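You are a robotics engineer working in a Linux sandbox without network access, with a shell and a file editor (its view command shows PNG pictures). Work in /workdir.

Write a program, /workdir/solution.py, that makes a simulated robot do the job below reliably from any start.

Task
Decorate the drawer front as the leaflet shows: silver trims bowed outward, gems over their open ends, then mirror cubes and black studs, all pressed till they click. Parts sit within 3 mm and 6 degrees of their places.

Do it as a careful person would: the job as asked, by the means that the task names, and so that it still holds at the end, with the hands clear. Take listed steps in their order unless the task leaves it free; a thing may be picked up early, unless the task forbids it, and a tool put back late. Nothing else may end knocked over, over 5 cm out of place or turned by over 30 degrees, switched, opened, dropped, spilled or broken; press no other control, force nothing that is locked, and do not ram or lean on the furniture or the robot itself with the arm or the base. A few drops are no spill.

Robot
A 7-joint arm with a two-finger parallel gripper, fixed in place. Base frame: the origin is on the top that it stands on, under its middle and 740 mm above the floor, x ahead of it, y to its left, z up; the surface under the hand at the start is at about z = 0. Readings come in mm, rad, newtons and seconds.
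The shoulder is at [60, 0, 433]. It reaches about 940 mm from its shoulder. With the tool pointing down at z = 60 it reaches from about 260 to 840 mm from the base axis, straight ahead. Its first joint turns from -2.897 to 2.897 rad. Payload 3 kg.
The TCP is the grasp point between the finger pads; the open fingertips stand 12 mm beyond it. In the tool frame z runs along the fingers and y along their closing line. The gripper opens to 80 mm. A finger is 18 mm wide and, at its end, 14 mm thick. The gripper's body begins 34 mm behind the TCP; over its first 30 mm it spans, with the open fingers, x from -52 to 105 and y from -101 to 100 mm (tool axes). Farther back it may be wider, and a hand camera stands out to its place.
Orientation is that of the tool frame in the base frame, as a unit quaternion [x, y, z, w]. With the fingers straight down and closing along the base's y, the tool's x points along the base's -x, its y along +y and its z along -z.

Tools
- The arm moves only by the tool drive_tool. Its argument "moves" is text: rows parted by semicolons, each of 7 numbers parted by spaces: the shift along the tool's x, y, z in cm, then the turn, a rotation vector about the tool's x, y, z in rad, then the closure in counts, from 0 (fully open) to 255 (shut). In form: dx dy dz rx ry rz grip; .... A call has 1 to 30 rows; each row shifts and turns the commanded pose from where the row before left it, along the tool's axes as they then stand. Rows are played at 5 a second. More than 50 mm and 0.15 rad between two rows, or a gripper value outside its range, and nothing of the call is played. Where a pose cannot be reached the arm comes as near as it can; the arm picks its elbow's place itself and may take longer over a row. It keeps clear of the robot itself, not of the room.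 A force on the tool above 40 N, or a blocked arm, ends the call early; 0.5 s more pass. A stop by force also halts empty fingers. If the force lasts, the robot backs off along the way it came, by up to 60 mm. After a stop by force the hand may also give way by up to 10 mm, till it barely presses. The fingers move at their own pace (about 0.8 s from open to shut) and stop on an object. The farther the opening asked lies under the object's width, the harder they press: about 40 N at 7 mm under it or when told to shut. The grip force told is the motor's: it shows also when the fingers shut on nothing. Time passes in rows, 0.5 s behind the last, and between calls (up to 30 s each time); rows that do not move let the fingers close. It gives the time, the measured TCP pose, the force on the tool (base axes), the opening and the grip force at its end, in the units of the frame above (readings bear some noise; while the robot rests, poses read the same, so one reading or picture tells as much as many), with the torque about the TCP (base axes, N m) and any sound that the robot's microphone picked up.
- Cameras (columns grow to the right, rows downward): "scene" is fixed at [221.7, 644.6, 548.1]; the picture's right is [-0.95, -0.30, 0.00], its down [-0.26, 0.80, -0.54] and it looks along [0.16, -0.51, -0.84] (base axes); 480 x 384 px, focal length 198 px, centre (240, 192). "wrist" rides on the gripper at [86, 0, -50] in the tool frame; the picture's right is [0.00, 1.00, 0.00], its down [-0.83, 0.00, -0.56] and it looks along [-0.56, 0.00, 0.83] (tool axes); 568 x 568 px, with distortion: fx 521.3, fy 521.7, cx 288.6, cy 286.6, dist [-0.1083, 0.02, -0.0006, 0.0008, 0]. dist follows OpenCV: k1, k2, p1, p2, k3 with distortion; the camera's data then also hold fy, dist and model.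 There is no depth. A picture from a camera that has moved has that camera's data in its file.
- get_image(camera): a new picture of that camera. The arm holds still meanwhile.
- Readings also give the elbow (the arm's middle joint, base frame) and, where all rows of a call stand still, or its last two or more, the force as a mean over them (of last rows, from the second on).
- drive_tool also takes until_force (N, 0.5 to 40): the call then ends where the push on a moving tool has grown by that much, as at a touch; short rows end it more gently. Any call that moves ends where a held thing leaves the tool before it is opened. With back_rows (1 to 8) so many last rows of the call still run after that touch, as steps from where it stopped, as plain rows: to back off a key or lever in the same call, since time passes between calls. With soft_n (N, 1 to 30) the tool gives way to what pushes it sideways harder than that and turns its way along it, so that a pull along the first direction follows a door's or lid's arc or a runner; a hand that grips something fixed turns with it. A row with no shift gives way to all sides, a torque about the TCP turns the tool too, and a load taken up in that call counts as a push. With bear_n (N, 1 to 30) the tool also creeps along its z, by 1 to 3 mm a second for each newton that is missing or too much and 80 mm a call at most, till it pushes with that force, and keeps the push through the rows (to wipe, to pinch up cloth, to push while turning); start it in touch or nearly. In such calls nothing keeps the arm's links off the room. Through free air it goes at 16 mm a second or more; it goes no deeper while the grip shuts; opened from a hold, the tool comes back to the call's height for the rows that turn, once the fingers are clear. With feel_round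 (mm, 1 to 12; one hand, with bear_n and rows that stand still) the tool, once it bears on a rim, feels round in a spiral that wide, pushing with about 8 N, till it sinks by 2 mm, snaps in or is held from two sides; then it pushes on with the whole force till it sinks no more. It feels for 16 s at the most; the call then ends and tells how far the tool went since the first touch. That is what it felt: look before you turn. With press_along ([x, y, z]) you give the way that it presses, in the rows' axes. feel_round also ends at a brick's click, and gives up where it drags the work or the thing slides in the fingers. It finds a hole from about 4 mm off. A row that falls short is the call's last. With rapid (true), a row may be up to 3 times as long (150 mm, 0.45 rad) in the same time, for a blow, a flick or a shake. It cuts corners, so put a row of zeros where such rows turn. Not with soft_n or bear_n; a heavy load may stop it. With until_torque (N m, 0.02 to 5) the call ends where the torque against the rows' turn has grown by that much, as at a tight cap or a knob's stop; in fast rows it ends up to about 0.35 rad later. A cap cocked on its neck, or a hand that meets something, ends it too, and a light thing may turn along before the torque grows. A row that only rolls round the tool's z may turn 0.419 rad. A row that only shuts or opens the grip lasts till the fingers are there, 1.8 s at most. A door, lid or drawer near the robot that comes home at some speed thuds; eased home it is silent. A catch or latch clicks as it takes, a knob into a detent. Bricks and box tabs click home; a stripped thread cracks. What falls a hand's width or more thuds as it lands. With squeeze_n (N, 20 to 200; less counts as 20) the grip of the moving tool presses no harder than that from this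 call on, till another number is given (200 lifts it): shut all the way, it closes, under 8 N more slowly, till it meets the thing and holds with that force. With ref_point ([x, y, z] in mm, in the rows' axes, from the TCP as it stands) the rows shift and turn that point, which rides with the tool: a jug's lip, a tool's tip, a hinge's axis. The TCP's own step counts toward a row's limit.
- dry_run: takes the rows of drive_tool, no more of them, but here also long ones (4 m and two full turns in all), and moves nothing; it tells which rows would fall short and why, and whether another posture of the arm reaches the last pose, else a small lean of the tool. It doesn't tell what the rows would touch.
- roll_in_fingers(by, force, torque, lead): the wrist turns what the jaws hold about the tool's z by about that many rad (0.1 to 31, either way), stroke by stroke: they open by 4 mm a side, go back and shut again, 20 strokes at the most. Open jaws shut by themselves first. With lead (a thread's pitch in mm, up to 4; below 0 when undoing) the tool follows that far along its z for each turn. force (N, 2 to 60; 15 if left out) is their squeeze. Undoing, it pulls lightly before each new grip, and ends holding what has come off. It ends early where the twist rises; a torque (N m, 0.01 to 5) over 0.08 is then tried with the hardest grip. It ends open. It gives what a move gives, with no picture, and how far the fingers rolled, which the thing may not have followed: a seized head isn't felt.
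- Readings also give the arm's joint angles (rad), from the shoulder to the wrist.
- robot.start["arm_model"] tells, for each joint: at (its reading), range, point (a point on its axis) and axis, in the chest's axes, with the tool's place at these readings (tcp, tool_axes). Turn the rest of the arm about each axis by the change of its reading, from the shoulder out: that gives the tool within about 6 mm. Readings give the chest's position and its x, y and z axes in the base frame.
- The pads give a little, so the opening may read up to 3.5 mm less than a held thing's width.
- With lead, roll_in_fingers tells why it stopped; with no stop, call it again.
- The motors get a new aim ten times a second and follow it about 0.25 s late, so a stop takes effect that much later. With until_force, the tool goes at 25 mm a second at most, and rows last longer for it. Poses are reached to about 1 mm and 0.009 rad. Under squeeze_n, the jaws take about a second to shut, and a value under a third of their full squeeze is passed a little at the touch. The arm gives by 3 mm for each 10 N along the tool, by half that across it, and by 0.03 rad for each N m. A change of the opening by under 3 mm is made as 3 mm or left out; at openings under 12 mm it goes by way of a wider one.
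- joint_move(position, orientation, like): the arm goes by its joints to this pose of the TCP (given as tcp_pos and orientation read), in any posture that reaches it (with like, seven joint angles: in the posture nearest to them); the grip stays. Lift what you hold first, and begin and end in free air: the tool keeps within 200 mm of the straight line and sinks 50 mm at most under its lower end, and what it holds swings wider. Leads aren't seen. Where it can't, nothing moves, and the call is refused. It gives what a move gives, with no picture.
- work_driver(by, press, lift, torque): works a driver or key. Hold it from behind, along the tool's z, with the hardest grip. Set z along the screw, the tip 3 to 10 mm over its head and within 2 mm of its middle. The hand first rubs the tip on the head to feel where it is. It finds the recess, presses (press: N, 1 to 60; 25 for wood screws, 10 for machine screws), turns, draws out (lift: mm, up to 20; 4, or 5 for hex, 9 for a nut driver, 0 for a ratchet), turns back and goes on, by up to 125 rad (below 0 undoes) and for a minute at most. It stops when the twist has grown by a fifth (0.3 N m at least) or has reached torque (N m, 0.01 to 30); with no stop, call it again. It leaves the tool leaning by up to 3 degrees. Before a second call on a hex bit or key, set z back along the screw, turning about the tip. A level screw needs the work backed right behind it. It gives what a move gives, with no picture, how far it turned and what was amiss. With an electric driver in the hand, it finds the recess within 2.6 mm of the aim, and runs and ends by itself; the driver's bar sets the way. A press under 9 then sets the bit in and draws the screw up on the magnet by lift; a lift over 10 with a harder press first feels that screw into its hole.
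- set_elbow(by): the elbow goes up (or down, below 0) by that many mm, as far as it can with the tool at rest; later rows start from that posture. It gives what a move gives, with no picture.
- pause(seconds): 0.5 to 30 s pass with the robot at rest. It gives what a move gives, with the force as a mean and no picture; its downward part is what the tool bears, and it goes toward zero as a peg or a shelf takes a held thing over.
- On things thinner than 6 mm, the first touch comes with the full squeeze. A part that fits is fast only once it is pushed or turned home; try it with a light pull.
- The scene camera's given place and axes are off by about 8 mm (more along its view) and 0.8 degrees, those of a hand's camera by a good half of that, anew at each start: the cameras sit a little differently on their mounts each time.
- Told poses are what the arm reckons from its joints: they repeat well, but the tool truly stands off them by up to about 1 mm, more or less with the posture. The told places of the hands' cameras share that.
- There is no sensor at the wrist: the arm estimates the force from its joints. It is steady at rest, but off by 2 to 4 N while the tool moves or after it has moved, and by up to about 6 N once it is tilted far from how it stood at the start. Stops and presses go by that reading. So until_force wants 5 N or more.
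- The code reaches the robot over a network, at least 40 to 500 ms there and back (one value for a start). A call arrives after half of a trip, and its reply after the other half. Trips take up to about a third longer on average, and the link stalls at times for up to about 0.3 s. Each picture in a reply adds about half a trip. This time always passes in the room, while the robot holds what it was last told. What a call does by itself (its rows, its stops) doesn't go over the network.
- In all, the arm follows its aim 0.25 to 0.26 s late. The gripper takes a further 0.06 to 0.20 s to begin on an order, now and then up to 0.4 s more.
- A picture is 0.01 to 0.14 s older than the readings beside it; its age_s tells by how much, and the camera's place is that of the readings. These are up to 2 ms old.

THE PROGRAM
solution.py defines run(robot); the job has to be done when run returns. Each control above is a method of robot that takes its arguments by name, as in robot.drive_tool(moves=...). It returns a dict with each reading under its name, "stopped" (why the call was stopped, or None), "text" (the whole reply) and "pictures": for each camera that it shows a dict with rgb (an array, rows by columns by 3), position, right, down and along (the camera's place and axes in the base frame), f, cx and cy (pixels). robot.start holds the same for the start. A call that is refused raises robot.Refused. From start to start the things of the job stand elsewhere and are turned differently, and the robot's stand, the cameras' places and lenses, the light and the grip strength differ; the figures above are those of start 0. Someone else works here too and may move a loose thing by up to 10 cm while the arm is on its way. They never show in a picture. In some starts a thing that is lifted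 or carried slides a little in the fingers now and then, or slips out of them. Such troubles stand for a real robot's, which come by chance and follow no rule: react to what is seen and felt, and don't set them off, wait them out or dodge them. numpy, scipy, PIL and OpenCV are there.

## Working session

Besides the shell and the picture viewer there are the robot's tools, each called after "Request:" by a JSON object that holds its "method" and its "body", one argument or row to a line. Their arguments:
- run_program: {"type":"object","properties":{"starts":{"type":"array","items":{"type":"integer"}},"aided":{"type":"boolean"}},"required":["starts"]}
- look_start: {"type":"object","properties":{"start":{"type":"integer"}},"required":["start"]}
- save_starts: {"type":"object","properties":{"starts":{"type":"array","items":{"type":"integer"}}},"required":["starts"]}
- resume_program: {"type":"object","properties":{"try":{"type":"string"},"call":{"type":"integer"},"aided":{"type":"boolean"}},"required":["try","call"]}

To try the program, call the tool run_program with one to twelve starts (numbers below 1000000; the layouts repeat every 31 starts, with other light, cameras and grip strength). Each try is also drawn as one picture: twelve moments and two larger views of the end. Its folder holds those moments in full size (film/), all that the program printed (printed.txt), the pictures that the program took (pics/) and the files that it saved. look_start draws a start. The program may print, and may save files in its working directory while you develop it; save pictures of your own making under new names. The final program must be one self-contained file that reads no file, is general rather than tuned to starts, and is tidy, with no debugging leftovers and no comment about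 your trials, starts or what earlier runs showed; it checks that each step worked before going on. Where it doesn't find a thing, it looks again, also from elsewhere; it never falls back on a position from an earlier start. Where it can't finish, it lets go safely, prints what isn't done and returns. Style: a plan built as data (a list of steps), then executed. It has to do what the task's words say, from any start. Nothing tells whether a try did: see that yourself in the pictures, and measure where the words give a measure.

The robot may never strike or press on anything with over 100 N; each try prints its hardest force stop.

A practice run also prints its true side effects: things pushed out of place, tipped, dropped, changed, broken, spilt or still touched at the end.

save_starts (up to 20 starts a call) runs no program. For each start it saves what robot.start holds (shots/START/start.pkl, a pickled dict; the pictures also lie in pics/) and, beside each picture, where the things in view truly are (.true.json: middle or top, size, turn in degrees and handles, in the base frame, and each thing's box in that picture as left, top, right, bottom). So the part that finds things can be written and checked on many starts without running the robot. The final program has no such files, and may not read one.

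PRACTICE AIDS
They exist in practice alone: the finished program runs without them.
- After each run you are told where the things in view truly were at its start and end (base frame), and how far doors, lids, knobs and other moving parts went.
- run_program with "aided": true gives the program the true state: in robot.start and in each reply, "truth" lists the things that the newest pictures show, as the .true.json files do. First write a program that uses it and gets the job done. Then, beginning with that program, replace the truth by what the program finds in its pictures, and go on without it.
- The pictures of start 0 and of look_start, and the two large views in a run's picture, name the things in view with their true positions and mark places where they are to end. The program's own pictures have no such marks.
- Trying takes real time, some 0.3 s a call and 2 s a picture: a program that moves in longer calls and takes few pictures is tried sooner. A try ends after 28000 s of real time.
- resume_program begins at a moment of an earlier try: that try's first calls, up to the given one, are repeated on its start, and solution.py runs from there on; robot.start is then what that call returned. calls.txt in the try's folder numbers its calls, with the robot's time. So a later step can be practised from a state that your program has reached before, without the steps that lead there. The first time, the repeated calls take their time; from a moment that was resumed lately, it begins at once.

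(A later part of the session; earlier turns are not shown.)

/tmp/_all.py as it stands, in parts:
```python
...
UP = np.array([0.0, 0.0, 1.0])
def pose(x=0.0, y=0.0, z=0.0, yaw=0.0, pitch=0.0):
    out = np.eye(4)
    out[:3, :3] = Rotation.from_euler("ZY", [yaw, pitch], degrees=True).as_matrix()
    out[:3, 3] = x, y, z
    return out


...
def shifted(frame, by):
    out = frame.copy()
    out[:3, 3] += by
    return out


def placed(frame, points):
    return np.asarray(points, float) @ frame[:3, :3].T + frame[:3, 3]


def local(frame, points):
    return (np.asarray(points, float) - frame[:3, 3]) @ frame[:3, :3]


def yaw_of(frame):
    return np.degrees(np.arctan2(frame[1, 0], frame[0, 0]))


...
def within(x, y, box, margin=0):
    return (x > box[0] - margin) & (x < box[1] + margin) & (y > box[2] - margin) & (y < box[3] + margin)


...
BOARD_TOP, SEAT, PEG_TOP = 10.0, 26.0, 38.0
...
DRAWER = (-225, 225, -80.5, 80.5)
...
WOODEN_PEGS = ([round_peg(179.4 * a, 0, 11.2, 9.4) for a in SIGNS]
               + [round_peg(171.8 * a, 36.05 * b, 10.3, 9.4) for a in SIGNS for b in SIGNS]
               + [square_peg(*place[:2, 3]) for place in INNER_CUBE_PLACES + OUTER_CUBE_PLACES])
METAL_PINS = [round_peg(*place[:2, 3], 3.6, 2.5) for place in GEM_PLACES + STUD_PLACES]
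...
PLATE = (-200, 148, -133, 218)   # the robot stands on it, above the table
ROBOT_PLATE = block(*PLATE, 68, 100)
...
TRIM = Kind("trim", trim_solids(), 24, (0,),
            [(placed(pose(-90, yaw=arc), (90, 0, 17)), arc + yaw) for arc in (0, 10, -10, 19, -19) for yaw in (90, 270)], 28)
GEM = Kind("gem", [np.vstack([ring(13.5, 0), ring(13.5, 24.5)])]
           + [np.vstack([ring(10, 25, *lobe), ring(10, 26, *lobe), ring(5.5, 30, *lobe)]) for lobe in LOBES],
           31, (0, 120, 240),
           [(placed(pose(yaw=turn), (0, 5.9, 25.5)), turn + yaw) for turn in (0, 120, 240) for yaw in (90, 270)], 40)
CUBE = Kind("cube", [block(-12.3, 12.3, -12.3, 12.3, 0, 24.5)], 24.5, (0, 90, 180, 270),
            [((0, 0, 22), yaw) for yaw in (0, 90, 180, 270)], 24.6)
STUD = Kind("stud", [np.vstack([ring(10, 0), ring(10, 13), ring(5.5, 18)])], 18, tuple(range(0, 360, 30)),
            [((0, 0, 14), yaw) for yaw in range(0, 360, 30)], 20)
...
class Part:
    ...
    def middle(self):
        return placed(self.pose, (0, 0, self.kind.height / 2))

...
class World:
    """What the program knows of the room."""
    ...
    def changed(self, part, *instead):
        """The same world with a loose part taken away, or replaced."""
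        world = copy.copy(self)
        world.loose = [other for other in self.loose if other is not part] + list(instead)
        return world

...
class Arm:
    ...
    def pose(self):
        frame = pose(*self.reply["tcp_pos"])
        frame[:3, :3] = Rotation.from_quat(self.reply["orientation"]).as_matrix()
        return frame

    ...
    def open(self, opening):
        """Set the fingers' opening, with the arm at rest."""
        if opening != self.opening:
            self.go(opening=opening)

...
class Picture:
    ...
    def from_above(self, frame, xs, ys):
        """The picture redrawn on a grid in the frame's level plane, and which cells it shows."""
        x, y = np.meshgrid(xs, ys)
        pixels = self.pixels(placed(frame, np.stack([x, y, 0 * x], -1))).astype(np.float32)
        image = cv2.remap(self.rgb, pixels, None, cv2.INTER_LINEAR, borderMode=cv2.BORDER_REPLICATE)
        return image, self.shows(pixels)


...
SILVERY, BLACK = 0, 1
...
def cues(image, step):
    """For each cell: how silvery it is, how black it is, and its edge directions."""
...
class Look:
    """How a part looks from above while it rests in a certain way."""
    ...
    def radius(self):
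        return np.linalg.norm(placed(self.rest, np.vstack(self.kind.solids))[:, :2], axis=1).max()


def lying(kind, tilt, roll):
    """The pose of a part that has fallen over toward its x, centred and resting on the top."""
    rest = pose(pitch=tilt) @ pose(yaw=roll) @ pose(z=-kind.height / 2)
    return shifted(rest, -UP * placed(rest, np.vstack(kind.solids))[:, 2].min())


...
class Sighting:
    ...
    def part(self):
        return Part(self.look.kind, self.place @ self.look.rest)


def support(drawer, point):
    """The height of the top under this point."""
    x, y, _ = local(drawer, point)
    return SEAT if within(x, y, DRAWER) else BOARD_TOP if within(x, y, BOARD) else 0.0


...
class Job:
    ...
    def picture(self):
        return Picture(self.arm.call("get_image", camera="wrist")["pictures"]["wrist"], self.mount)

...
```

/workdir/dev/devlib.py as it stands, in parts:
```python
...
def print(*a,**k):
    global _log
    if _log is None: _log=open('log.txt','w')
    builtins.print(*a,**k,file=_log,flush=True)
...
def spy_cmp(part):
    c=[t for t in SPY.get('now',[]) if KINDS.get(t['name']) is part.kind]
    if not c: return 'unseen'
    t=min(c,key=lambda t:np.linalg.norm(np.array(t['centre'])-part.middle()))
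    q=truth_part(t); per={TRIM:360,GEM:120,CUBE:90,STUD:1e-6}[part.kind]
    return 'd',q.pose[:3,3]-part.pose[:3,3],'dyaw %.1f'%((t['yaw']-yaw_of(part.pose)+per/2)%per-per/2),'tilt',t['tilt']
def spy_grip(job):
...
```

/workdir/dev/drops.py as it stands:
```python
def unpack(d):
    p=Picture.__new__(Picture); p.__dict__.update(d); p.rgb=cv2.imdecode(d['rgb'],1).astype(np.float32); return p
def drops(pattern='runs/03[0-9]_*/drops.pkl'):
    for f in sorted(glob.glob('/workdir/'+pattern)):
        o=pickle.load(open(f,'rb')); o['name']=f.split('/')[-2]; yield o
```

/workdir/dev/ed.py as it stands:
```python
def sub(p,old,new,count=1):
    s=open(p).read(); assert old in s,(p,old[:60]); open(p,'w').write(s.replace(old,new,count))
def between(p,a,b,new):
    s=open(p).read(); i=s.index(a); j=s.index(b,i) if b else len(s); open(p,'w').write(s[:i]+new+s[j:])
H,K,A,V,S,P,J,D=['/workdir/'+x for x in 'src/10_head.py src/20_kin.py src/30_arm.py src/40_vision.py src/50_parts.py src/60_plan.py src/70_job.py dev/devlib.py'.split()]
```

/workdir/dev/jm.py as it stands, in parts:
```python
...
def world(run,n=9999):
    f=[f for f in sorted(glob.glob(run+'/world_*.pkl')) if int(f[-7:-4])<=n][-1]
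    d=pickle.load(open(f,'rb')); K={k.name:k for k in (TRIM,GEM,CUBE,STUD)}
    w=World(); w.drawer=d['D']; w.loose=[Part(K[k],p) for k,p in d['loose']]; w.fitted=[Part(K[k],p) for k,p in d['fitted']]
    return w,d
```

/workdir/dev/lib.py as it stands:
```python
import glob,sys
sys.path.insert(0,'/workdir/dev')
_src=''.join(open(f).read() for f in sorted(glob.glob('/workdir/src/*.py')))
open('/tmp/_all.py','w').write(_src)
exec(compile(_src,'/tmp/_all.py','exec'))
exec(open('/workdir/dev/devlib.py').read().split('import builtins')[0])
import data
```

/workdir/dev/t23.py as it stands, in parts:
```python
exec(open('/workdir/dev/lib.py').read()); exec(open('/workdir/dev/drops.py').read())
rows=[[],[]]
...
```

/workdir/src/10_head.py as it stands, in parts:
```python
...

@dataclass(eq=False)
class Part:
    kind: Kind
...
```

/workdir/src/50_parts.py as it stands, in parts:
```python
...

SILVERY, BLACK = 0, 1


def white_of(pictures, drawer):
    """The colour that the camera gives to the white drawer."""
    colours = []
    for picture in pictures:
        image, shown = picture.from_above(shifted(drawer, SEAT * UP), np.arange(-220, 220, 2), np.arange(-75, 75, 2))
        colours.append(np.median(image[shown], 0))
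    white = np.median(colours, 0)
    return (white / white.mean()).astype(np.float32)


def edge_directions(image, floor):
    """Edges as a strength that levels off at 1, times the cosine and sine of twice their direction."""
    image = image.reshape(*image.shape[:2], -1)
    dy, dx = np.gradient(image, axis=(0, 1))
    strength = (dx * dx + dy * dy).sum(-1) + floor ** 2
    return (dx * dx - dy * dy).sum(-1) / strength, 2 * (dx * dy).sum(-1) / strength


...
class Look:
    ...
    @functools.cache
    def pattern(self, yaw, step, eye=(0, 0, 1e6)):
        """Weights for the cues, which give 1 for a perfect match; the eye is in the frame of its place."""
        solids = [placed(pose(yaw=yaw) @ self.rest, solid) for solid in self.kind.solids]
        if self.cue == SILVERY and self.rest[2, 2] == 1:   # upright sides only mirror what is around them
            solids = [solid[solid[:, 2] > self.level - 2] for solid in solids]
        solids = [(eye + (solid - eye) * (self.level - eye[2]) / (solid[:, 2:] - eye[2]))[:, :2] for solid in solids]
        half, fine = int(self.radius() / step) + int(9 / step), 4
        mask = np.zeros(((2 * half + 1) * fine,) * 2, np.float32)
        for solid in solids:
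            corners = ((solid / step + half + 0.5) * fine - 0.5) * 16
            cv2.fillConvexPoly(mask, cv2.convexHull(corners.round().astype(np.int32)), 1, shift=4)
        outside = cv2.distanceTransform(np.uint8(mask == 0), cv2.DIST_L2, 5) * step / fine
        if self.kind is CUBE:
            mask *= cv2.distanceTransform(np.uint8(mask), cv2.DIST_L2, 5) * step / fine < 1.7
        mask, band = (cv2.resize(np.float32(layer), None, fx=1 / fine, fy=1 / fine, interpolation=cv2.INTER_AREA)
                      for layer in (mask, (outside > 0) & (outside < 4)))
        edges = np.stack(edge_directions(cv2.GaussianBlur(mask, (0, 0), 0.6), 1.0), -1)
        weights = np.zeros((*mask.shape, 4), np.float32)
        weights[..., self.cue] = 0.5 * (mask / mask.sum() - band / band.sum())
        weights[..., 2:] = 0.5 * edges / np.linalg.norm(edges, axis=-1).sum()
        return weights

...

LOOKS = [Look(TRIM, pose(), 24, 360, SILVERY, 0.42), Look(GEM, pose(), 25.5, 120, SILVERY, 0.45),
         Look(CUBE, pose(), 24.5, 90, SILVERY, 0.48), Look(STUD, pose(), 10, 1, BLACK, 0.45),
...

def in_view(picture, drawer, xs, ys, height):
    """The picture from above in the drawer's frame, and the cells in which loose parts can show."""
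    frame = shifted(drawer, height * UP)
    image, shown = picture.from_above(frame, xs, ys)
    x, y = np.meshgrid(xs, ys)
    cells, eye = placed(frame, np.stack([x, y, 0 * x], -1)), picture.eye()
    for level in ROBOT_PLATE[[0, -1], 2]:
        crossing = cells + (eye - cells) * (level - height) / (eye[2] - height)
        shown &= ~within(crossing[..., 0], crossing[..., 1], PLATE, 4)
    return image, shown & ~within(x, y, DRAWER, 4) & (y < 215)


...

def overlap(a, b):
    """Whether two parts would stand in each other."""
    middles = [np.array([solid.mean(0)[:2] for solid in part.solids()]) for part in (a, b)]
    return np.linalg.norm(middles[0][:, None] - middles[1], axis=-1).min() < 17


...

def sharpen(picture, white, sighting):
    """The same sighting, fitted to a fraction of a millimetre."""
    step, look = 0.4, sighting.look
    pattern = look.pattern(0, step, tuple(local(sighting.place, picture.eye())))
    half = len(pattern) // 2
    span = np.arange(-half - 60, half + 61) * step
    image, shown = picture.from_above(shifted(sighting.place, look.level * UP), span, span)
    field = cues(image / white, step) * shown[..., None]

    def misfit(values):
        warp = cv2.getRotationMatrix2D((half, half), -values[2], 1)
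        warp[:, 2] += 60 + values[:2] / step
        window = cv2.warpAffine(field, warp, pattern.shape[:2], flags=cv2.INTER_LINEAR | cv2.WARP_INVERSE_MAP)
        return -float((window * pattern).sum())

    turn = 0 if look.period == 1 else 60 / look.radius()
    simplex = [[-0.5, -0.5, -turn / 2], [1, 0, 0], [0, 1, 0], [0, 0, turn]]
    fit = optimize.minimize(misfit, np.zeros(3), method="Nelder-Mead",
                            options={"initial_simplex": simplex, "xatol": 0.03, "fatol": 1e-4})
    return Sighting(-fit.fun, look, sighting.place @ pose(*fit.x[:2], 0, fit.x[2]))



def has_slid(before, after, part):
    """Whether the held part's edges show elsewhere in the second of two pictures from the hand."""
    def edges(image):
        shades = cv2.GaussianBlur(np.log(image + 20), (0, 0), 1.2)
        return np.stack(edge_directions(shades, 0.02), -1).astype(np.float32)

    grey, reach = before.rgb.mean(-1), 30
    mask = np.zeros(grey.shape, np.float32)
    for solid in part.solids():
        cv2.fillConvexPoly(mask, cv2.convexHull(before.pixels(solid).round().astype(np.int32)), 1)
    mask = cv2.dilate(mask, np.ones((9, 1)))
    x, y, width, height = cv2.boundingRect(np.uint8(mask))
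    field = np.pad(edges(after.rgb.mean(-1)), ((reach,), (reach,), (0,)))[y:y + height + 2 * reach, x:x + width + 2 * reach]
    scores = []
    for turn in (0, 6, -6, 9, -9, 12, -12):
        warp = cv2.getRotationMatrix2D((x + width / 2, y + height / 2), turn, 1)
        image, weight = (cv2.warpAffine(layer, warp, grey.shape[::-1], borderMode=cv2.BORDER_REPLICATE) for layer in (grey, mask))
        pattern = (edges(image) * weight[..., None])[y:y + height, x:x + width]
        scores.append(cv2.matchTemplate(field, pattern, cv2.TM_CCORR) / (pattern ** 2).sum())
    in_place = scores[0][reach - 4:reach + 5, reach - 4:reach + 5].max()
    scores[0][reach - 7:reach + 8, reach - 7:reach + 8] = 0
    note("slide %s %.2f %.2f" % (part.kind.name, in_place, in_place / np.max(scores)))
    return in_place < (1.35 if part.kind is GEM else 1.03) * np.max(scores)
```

View /tmp/m.png

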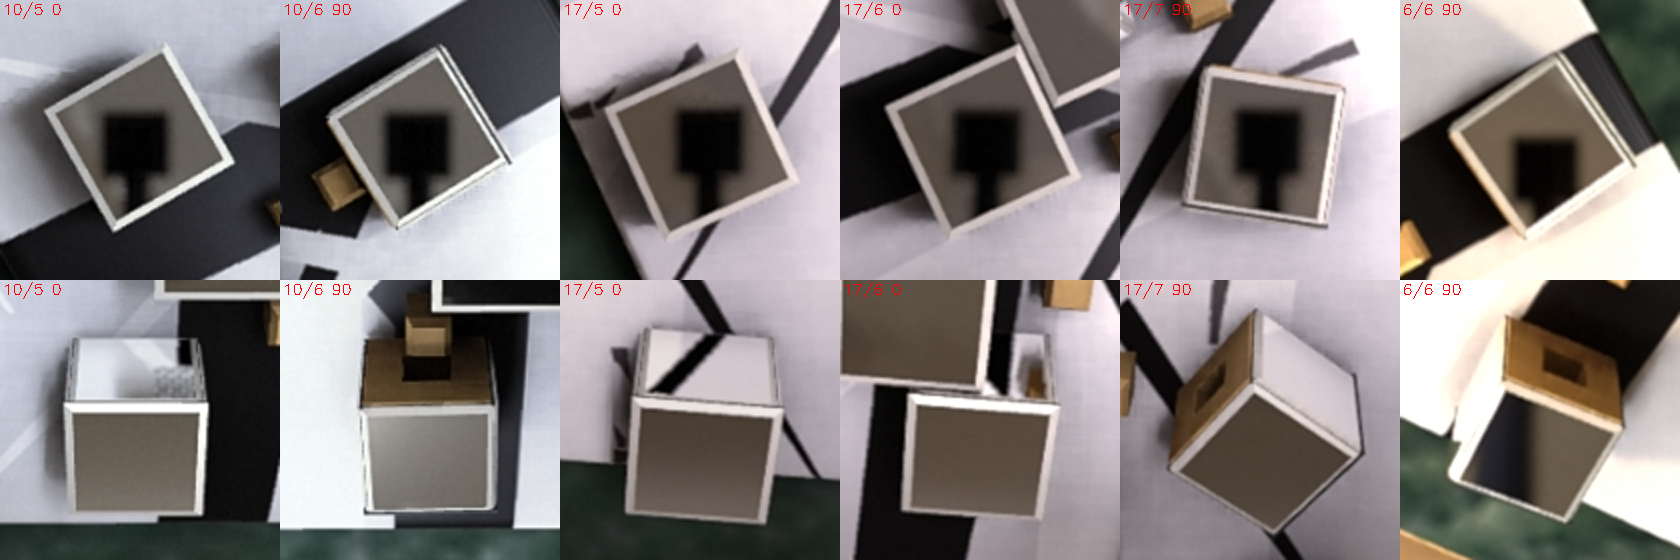

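```bash
cd /workdir && cp -r src /tmp/src_before_finder && python - <<'E'
exec(open('/workdir/dev/ed.py').read())
between(S,'def white_of','def edge_directions','')
sub(S,'''    def pattern(self, yaw, step, eye=(0, 0, 1e6)):
''','''    def pattern(self, yaw, step, on_drawer=False, eye=(0, 0, 1e6)):
''')
sub(S,'''        outside = cv2.distanceTransform(np.uint8(mask == 0), cv2.DIST_L2, 5) * step / fine
        if self.kind is CUBE:
            mask *= cv2.distanceTransform(np.uint8(mask), cv2.DIST_L2, 5) * step / fine < 1.7
''','''        outside, inside = (cv2.distanceTransform(np.uint8(mask == value), cv2.DIST_L2, 5) * step / fine for value in (0, 1))
        if self.kind is CUBE:   # its bright frame shows on the board, its dark mirror on the drawer
            mask *= inside > 1.7 if on_drawer else inside < 1.7
''')
between(S,'LOOKS = [','@dataclass(eq=False)\nclass Sighting','''GEM_ON_TOP = Look(GEM, lying(GEM, 180, -90), 18, 120, SILVERY, 0.42)
LOOKS = [Look(TRIM, pose(), 24, 360, SILVERY, 0.42), Look(GEM, pose(), 25.5, 120, SILVERY, 0.45),
         Look(CUBE, pose(), 24.5, 90, SILVERY, 0.48), Look(STUD, pose(), 10, 1, BLACK, 0.45),
         Look(GEM, lying(GEM, 84, -90), 16, 360, SILVERY, 0.38), Look(GEM, lying(GEM, 71, 90), 19, 360, SILVERY, 0.38),
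         GEM_ON_TOP, Look(STUD, lying(STUD, 90, 0), 10, 360, BLACK, 0.45)]


''')
between(S,'def in_view','def overlap','''def grid_points(frame, xs, ys):
    x, y = np.meshgrid(xs, ys)
    return placed(frame, np.stack([x, y, 0 * x], -1))


def along_rays(eye, points, height):
    """Where the lines from the eye through the points pass this height."""
    return eye + (points - eye) * (height - eye[2]) / (points[..., 2:] - eye[2])


def behind_plate(eye, points):
    return np.logical_or(*(within(*np.moveaxis(along_rays(eye, points, z)[..., :2], -1, 0), PLATE, 4) for z in ROBOT_PLATE[:2, 2]))


''')
between(S,'def sharpen','def has_slid','''class Finder:
    """Finds loose parts: on the board by their colours, on the drawer by how its top has changed."""

    TOP = np.arange(-223, 224), np.arange(-78, 79)

    def __init__(self, world, pictures):
        self.world = world
        tops = [self.top(picture) for picture in pictures]
        white = np.median([np.median(image[clear], 0) for image, clear, _ in tops], 0)
        self.white = (white / white.mean()).astype(np.float32)
        self.bare = np.ma.median(np.ma.stack([shades for _, _, shades in tops]), 0)

    def top(self, picture):
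        """The drawer's top from above, the cells in which nothing known hides it, and their shades."""
        drawer, eye = self.world.drawer, picture.eye()
        frame = shifted(drawer, SEAT * UP)
        image, shown = picture.from_above(frame, *self.TOP)
        hidden = np.zeros(shown.shape, np.uint8)
        solids = [placed(drawer, peg) for peg in WOODEN_PEGS + METAL_PINS]
        for solid in solids + [solid for part in self.world.fitted for solid in part.solids()]:
            corners = local(drawer, along_rays(eye, solid, SEAT))[:, :2] - (self.TOP[0][0], self.TOP[1][0])
            cv2.fillConvexPoly(hidden, cv2.convexHull(corners.round().astype(np.int32)), 1)
        clear = shown & (cv2.dilate(hidden, np.ones((5, 5))) == 0) & ~behind_plate(eye, grid_points(frame, *self.TOP))
        shades = np.log(image.mean(-1) + 30)
        return image, clear, np.ma.masked_array(shades - np.percentile(shades[shown], 70) if shown.any() else shades, ~clear)

    @functools.lru_cache(1)
    def changes(self, picture):
        """For the cells of the drawer's top: how unlike the bare top they are, whether they are hidden, and ones."""
        shades = self.top(picture)[2]
        gain = shades - self.bare
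        light = cv2.medianBlur(np.uint8(np.clip(128 + 100 * gain.filled(0), 0, 255)), 61) / 100 - 1.28
        darkest, brightest = ndimage.minimum_filter(self.bare.filled(9), 5), ndimage.maximum_filter(self.bare.filled(-9), 5)
        excess = np.maximum(darkest - (shades.data - light), shades.data - light - brightest)
        change = np.clip((excess - 0.08) / 0.2, 0, 1) * ~gain.mask
        change = cv2.morphologyEx(change, cv2.MORPH_CLOSE, np.ones((5, 5)))
        return np.stack([change, gain.mask, np.ones(change.shape)], -1).astype(np.float32)

    def field(self, picture, frame, xs, ys, on_drawer):
        """The cues on a grid in the frame's level plane."""
        image, shown = picture.from_above(frame, xs, ys)
        field, cells = cues(image / self.white, xs[1] - xs[0]), grid_points(frame, xs, ys)
        if on_drawer:
            spots = local(self.world.drawer, along_rays(picture.eye(), cells, SEAT))[..., :2] - (self.TOP[0][0], self.TOP[1][0])
            change, hidden, over_top = np.moveaxis(cv2.remap(self.changes(picture), np.float32(spots), None, cv2.INTER_LINEAR), -1, 0)
            field[..., SILVERY] = change
            field[..., BLACK] *= change
            field *= (over_top * (1 - hidden))[..., None]
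        return field * (shown & ~behind_plate(picture.eye(), cells))[..., None]

    def sight(self, picture, box, looks, on_drawer):
        """The parts that a picture shows with their middles in this box of the drawer's frame, on or off the drawer."""
        drawer, floor, step, found = self.world.drawer, SEAT if on_drawer else BOARD_TOP, 1.25, []
        for look in looks:
            half = len(look.pattern(0, step)) // 2
            xs, ys = (np.arange(low - half * step, high + half * step, step) for low, high in (box[:2], box[2:]))
            field = self.field(picture, shifted(drawer, (floor + look.level) * UP), xs, ys, on_drawer)
            field[(ys[:, None] > 215) | (within(xs, ys[:, None], DRAWER, 4) & (not on_drawer))] = 0
            yaws = range(0, look.period, 4 if look.kind is TRIM else 10)
            scores = np.stack([cv2.matchTemplate(field, look.pattern(yaw, step, on_drawer), cv2.TM_CCORR) for yaw in yaws])
            best = scores.max(0)
            least = 0.25 if on_drawer else look.least
            for row, column in np.argwhere((best > least) & (best == ndimage.maximum_filter(best, 11))):
                point = placed(drawer, (xs[column + half], ys[row + half], floor + look.level))
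                top = support(drawer, point)
                place = pose(*along_rays(picture.eye(), point, top + look.level)[:2], top,
                             yaw_of(drawer) + yaws[scores[:, row, column].argmax()])
                found.append(Sighting(best[row, column], look, place))
        return found

    def sharpen(self, picture, sighting):
        """The same sighting, fitted to a fraction of a millimetre."""
        step, look, on_drawer = 0.4, sighting.look, sighting.place[2, 3] == SEAT
        pattern = look.pattern(0, step, on_drawer, tuple(local(sighting.place, picture.eye())))
        half = len(pattern) // 2
        span = np.arange(-half - 60, half + 61) * step
        field = self.field(picture, shifted(sighting.place, look.level * UP), span, span, on_drawer)

        def misfit(values):
            warp = cv2.getRotationMatrix2D((half, half), -values[2], 1)
            warp[:, 2] += 60 + values[:2] / step
            window = cv2.warpAffine(field, warp, pattern.shape[:2], flags=cv2.INTER_LINEAR | cv2.WARP_INVERSE_MAP)
            return -float((window * pattern).sum())

        turn = 0 if look.period == 1 else 60 / look.radius()
        simplex = [[-0.5, -0.5, -turn / 2], [1, 0, 0], [0, 1, 0], [0, 0, turn]]
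        fit = optimize.minimize(misfit, np.zeros(3), method="Nelder-Mead",
                                options={"initial_simplex": simplex, "xatol": 0.03, "fatol": 1e-4})
        return Sighting(-fit.fun, look, sighting.place @ pose(*fit.x[:2], 0, fit.x[2]))


''')
E
cat >> dev/drops.py <<'E'
KN={k.name:k for k in (TRIM,GEM,CUBE,STUD)}
def finder_of(o):
    w=World(); w.drawer=o['D']; ps=[unpack(p) for p in o['ref']]
    for p in ps: p.mount=o['mount']
    return Finder(w,ps[4:])
E
cat > dev/t24.py <<'E'
exec(open('/workdir/dev/lib.py').read()); exec(open('/workdir/dev/drops.py').read())
rows=[]
for o in drops():
    F=finder_of(o); w=F.world
    for i,d in enumerate(o['drops']):
        if (o['name'][9:],i) not in (('10',2),('10',6),('17',8),('11',0),('11',4),('6',7)): continue
        w.fitted=[Part(KN[k],p) for k,p in d['fitted']]
        p=unpack(d['pics'][0]); ch=F.changes(p); top=F.top(p)[0]
        bare=np.exp(F.bare.filled(-3))[...,None]*200*np.ones(3)
        rows.append(np.hstack([bare,top[...,::-1],np.stack([ch[...,1]*120,ch[...,0]*255,ch[...,0]*255],-1)]))
cv2.imwrite('/tmp/m.png',np.vstack(rows).clip(0,255).astype(np.uint8))
E
python dev/t24.py
```

```text
(no output)
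```

View /tmp/m.png

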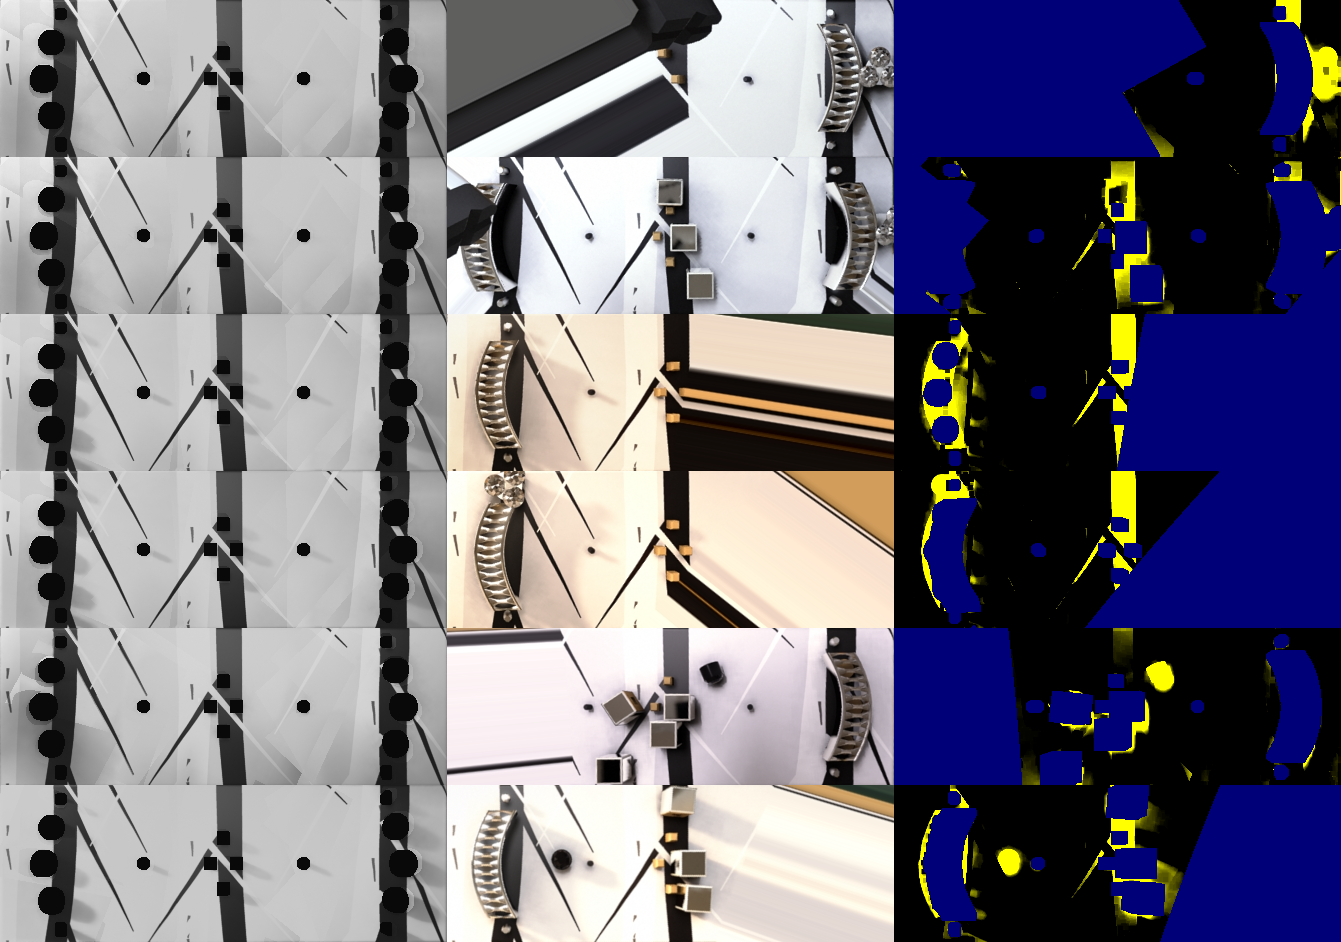

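```bash
cd /workdir && python - <<'E'
exec(open('/workdir/dev/ed.py').read())
between(S,'    def top(self, picture)','    def field(self','''    def hidden(self, picture, solids):
        """The cells of the drawer's top that these solids hide in the picture."""
        mask = np.zeros((len(self.TOP[1]), len(self.TOP[0])), np.uint8)
        for solid in solids:
            cv2.fillConvexPoly(mask, cv2.convexHull(self.spots(picture, solid).round().astype(np.int32)), 1)
        return cv2.dilate(mask, np.ones((5, 5))) > 0

    def spots(self, picture, points):
        """The cells of the drawer's top that lie behind these points in the picture."""
        return local(self.world.drawer, along_rays(picture.eye(), points, SEAT))[..., :2] - (self.TOP[0][0], self.TOP[1][0])

    def top(self, picture):
        """The drawer's top from above: its colours and its shades relative to its white, masked where it does not show."""
        frame = shifted(self.world.drawer, SEAT * UP)
        image, shown = picture.from_above(frame, *self.TOP)
        shown &= ~behind_plate(picture.eye(), grid_points(frame, *self.TOP))
        shown &= ~self.hidden(picture, [placed(self.world.drawer, peg) for peg in WOODEN_PEGS + METAL_PINS])
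        shades = np.log(image.mean(-1) + 30)
        return image[shown], np.ma.masked_array(shades - np.percentile(shades[shown] if shown.any() else 0, 70), ~shown)

    @functools.lru_cache(1)
    def changes(self, picture):
        """For the cells of the drawer's top: how unlike the bare top they are, and whether no fitted part hides them."""
        shades = self.top(picture)[1]
        clear = ~self.hidden(picture, [solid for part in self.world.fitted for solid in part.solids()])
        darkest, brightest = ndimage.minimum_filter(self.bare.filled(9), 5), ndimage.maximum_filter(self.bare.filled(-9), 5)
        known, white = clear & ~shades.mask & ~self.bare.mask, darkest > GLOSS
        gain = np.where(known & white, (shades - self.bare).data, 0)
        shades = shades.data - (cv2.medianBlur(np.uint8(np.clip(128 + 100 * gain, 0, 255)), 61) / 100 - 1.28)
        excess = np.maximum(white * (darkest - shades), shades - np.maximum(brightest, GLOSS))
        change = cv2.morphologyEx(np.clip((excess - 0.08) / 0.2, 0, 1) * known, cv2.MORPH_CLOSE, np.ones((5, 5)))
        around = ndimage.gaussian_filter(change * known, 4) / (ndimage.gaussian_filter(1.0 * known, 4) + 0.01)
        change = np.maximum(np.where(known, change, around), ndimage.binary_fill_holes(change > 0.5))
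        return np.stack([change, clear], -1).astype(np.float32)

''')
sub(S,'''        tops = [self.top(picture) for picture in pictures]
        white = np.median([np.median(image[clear], 0) for image, clear, _ in tops], 0)
        self.white = (white / white.mean()).astype(np.float32)
        self.bare = np.ma.median(np.ma.stack([shades for _, _, shades in tops]), 0)
''','''        colours, shades = zip(*map(self.top, pictures))
        white = np.median([np.median(seen, 0) for seen in colours], 0)
        self.white = (white / white.mean()).astype(np.float32)
        self.bare = np.ma.median(np.ma.stack(shades), 0)
''')
between(S,'            spots = local(self.world.drawer, along_rays(picture.eye(), cells','        return field * (shown','''            layers = cv2.remap(self.changes(picture), np.float32(self.spots(picture, cells)), None, cv2.INTER_LINEAR)
            field[..., SILVERY] = layers[..., 0]
            field[..., BLACK] *= layers[..., 0]
            field *= layers[..., 1:]
''')
sub(S,'SILVERY, BLACK = 0, 1\n','SILVERY, BLACK = 0, 1\nGLOSS = -0.65   # the lightest shade that the drawer\'s black stripes take\n')
E
cat > dev/t25.py <<'E'
exec(open('/workdir/dev/lib.py').read()); exec(open('/workdir/dev/drops.py').read())
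for o in drops(*sys.argv[1:]):
    F=finder_of(o); w=F.world
    for i,d in enumerate(o['drops']):
        w.fitted=[Part(KN[k],p) for k,p in d['fitted']]
        c=np.array(d['t']['centre'],float); lc=local(w.drawer,c); on=bool(within(*lc[:2],DRAWER)); kind=KN[d['kind']]
        looks=[l for l in LOOKS if l.kind is kind]; line='%s/%d %s %3d %s'%(o['name'][9:],i,d['kind'][:4],d['t']['tilt'],'ON ' if on else 'off')
        for k in (0,1):
            if d['pics'][k] is None: continue
            p=unpack(d['pics'][k])
            good=lambda s:np.linalg.norm((s.part().middle()-c)[:2])<14
            ss=F.sight(p,DRAWER,looks,True)
            bad=max([s.score for s in ss if not good(s)],default=0)
            if not on: ss=F.sight(p,(lc[0]-75,lc[0]+75,lc[1]-75,lc[1]+75),looks,False)
            g=sorted([s for s in ss if good(s)],key=lambda s:-s.score)
            if k==1: g=sorted([F.sharpen(p,s) for s in g[:4]],key=lambda s:-s.score)
            seen={}
            for s in g: seen.setdefault(LOOKS.index(s.look),s.score)
            line+=' | false %.2f '%bad+' '.join('%d:%.2f'%kv for kv in seen.items()).ljust(27)
            if k==1 and g:
                line+=' '+(' '.join('%.1f'%v for v in (g[0].part().middle()-c)))
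                if d['t']['tilt']<3 and kind is not STUD: per=g[0].look.period; line+=' yaw %.1f'%((yaw_of(g[0].place)-d['t']['yaw']+per/2)%per-per/2)
        print(line,flush=True)
E
python dev/t25.py | sort -k2,2 -k3,3n
```

```text
10/5 cube   0 ON  | false 0.38 2:0.51                      | false 0.25 2:0.60                      0.2 -1.1 0.2 yaw -0.0
11/5 cube   0 ON  | false 0.28 2:0.56                      | false 0.00 2:0.61                      0.1 0.7 0.2 yaw 0.2
17/5 cube   0 ON  | false 0.50 2:0.61                      | false 0.00 2:0.69                      0.2 0.2 0.2 yaw -0.5
17/6 cube   0 ON  | false 0.44 2:0.46                      | false 0.31 2:0.39                      -0.0 0.3 -1.8 yaw -0.0
6/5 cube   0 ON  | false 0.26 2:0.34                      | false 0.27 2:0.30                      2.0 -4.6 0.2 yaw 7.7
10/6 cube  90 ON  | false 0.29 2:0.46                      | false 0.30 2:0.43                      -0.1 -1.3 0.2
17/7 cube  90 ON  | false 0.51 2:0.69                      | false 0.37 2:0.76                      0.8 0.4 0.2
6/6 cube  90 ON  | false 0.27 2:0.37                      | false 0.39 2:0.31                      1.2 0.4 0.2
10/2 gem   0 ON  | false 0.00 1:0.42 6:0.41 4:0.39 5:0.39 | false 0.25 1:0.42 5:0.39 4:0.37 6:0.33 -1.6 -3.0 0.5 yaw -0.3
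11/2 gem   0 ON  | false 0.00 4:0.37 5:0.36 6:0.35 1:0.34 | false 0.36 4:0.36 1:0.36 5:0.33 6:0.28 -6.3 7.4 0.0 yaw 18.9
11/4 gem   0 ON  | false 0.00 4:0.34 5:0.32 6:0.31 1:0.31 | false 0.28 4:0.32 5:0.29 6:0.28 1:0.26 -1.9 7.8 -2.0 yaw -172.9
11/3 gem  73 off | false 0.00 4:0.62 5:0.60 6:0.43        | false 0.00 5:0.61 4:0.52 6:0.36        1.9 1.4 -1.2
10/3 gem  83 off | false 0.00 4:0.71 5:0.62 1:0.47 6:0.47 | false 0.00 4:0.70 5:0.58 6:0.46 1:0.40 1.8 -0.1 2.0
10/4 gem  83 off | false 0.34 4:0.41 5:0.38               | false 0.00 4:0.57 5:0.43               -1.3 2.1 2.0
11/1 gem  83 off | false 0.25 4:0.69 5:0.60 6:0.43        | false 0.00 4:0.68 5:0.60 6:0.47        2.0 3.2 2.0
17/4 gem  83 off | false 0.00 4:0.40                      | false 0.00 4:0.46                      3.9 -0.8 2.0
6/1 gem  83 off | false 0.00 4:0.62 5:0.48 6:0.47 1:0.46 | false 0.26 4:0.64 5:0.48               0.5 -1.2 2.0
6/2 gem  83 off | false 0.00                            
6/3 gem  83 off | false 0.00 4:0.64 5:0.54               | false 0.00 4:0.63 5:0.53 6:0.47        1.6 3.5 2.0
17/3 gem  85 off | false 0.32 4:0.66 5:0.61 1:0.46 6:0.45 | false 0.00 4:0.74 5:0.58 6:0.45        -0.7 0.7 -3.0
10/1 gem 180 off | false 0.34 6:0.75 1:0.72 4:0.56 5:0.55 | false 0.33 6:0.91 1:0.57 4:0.50 5:0.48 -0.9 -3.3 -0.5
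17/1 gem 180 off | false 0.26 6:0.68 1:0.66 5:0.57 4:0.50 | false 0.35 6:0.91 1:0.54 5:0.48 4:0.47 -2.5 -0.3 -0.5
17/2 gem 180 off | false 0.00 6:0.73 1:0.70 5:0.57 4:0.51 | false 0.00 6:0.90 1:0.56 4:0.52 5:0.49 2.3 2.4 -0.5
6/4 gem 180 off | false 0.30 6:0.68 1:0.67 5:0.49 4:0.48 | false 0.00 6:0.89 1:0.52 4:0.50 5:0.47 4.0 2.5 -0.5
10/7 stud   0 ON  | false 0.25 3:0.75 7:0.71               | false 0.25 3:0.81 7:0.65               0.7 -0.9 0.0
10/8 stud   0 ON  | false 0.25 3:0.77 7:0.73               | false 0.00 3:0.81 7:0.66               0.6 -1.2 -1.0
11/6 stud   0 ON  | false 0.00 3:0.77 7:0.72               | false 0.00 3:0.81 7:0.65               -0.3 0.7 -1.0
11/7 stud   0 ON  | false 0.00 3:0.77 7:0.73               | false 0.00 3:0.81 7:0.66               0.8 0.4 0.0
17/9 stud   0 ON  | false 0.00 3:0.37 7:0.35               | false 0.00 3:0.36 7:0.34               0.2 1.9 -24.0
6/7 stud   0 ON  | false 0.00 3:0.81 7:0.76               | false 0.00 3:0.85 7:0.72               0.9 1.0 0.0
17/8 stud  89 ON  | false 0.25 7:0.73 3:0.67               | false 0.00 7:0.71 3:0.57               0.4 0.4 1.0
10/0 trim   0 ON  | false 0.00 0:0.57                      | false 0.00 0:0.64                      0.6 6.2 0.0 yaw -0.0
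11/0 trim   0 ON  | false 0.00 0:0.57                      | false 0.00 0:0.61                      0.8 7.9 0.0 yaw -0.6
17/0 trim   0 ON  | false 0.28 0:0.49                      | false 0.00 0:0.50                      4.7 5.1 0.0 yaw 0.1
6/0 trim   0 ON  | false 0.00 0:0.61                      | false 0.00 0:0.62                      0.1 7.1 0.0 yaw -0.5
```

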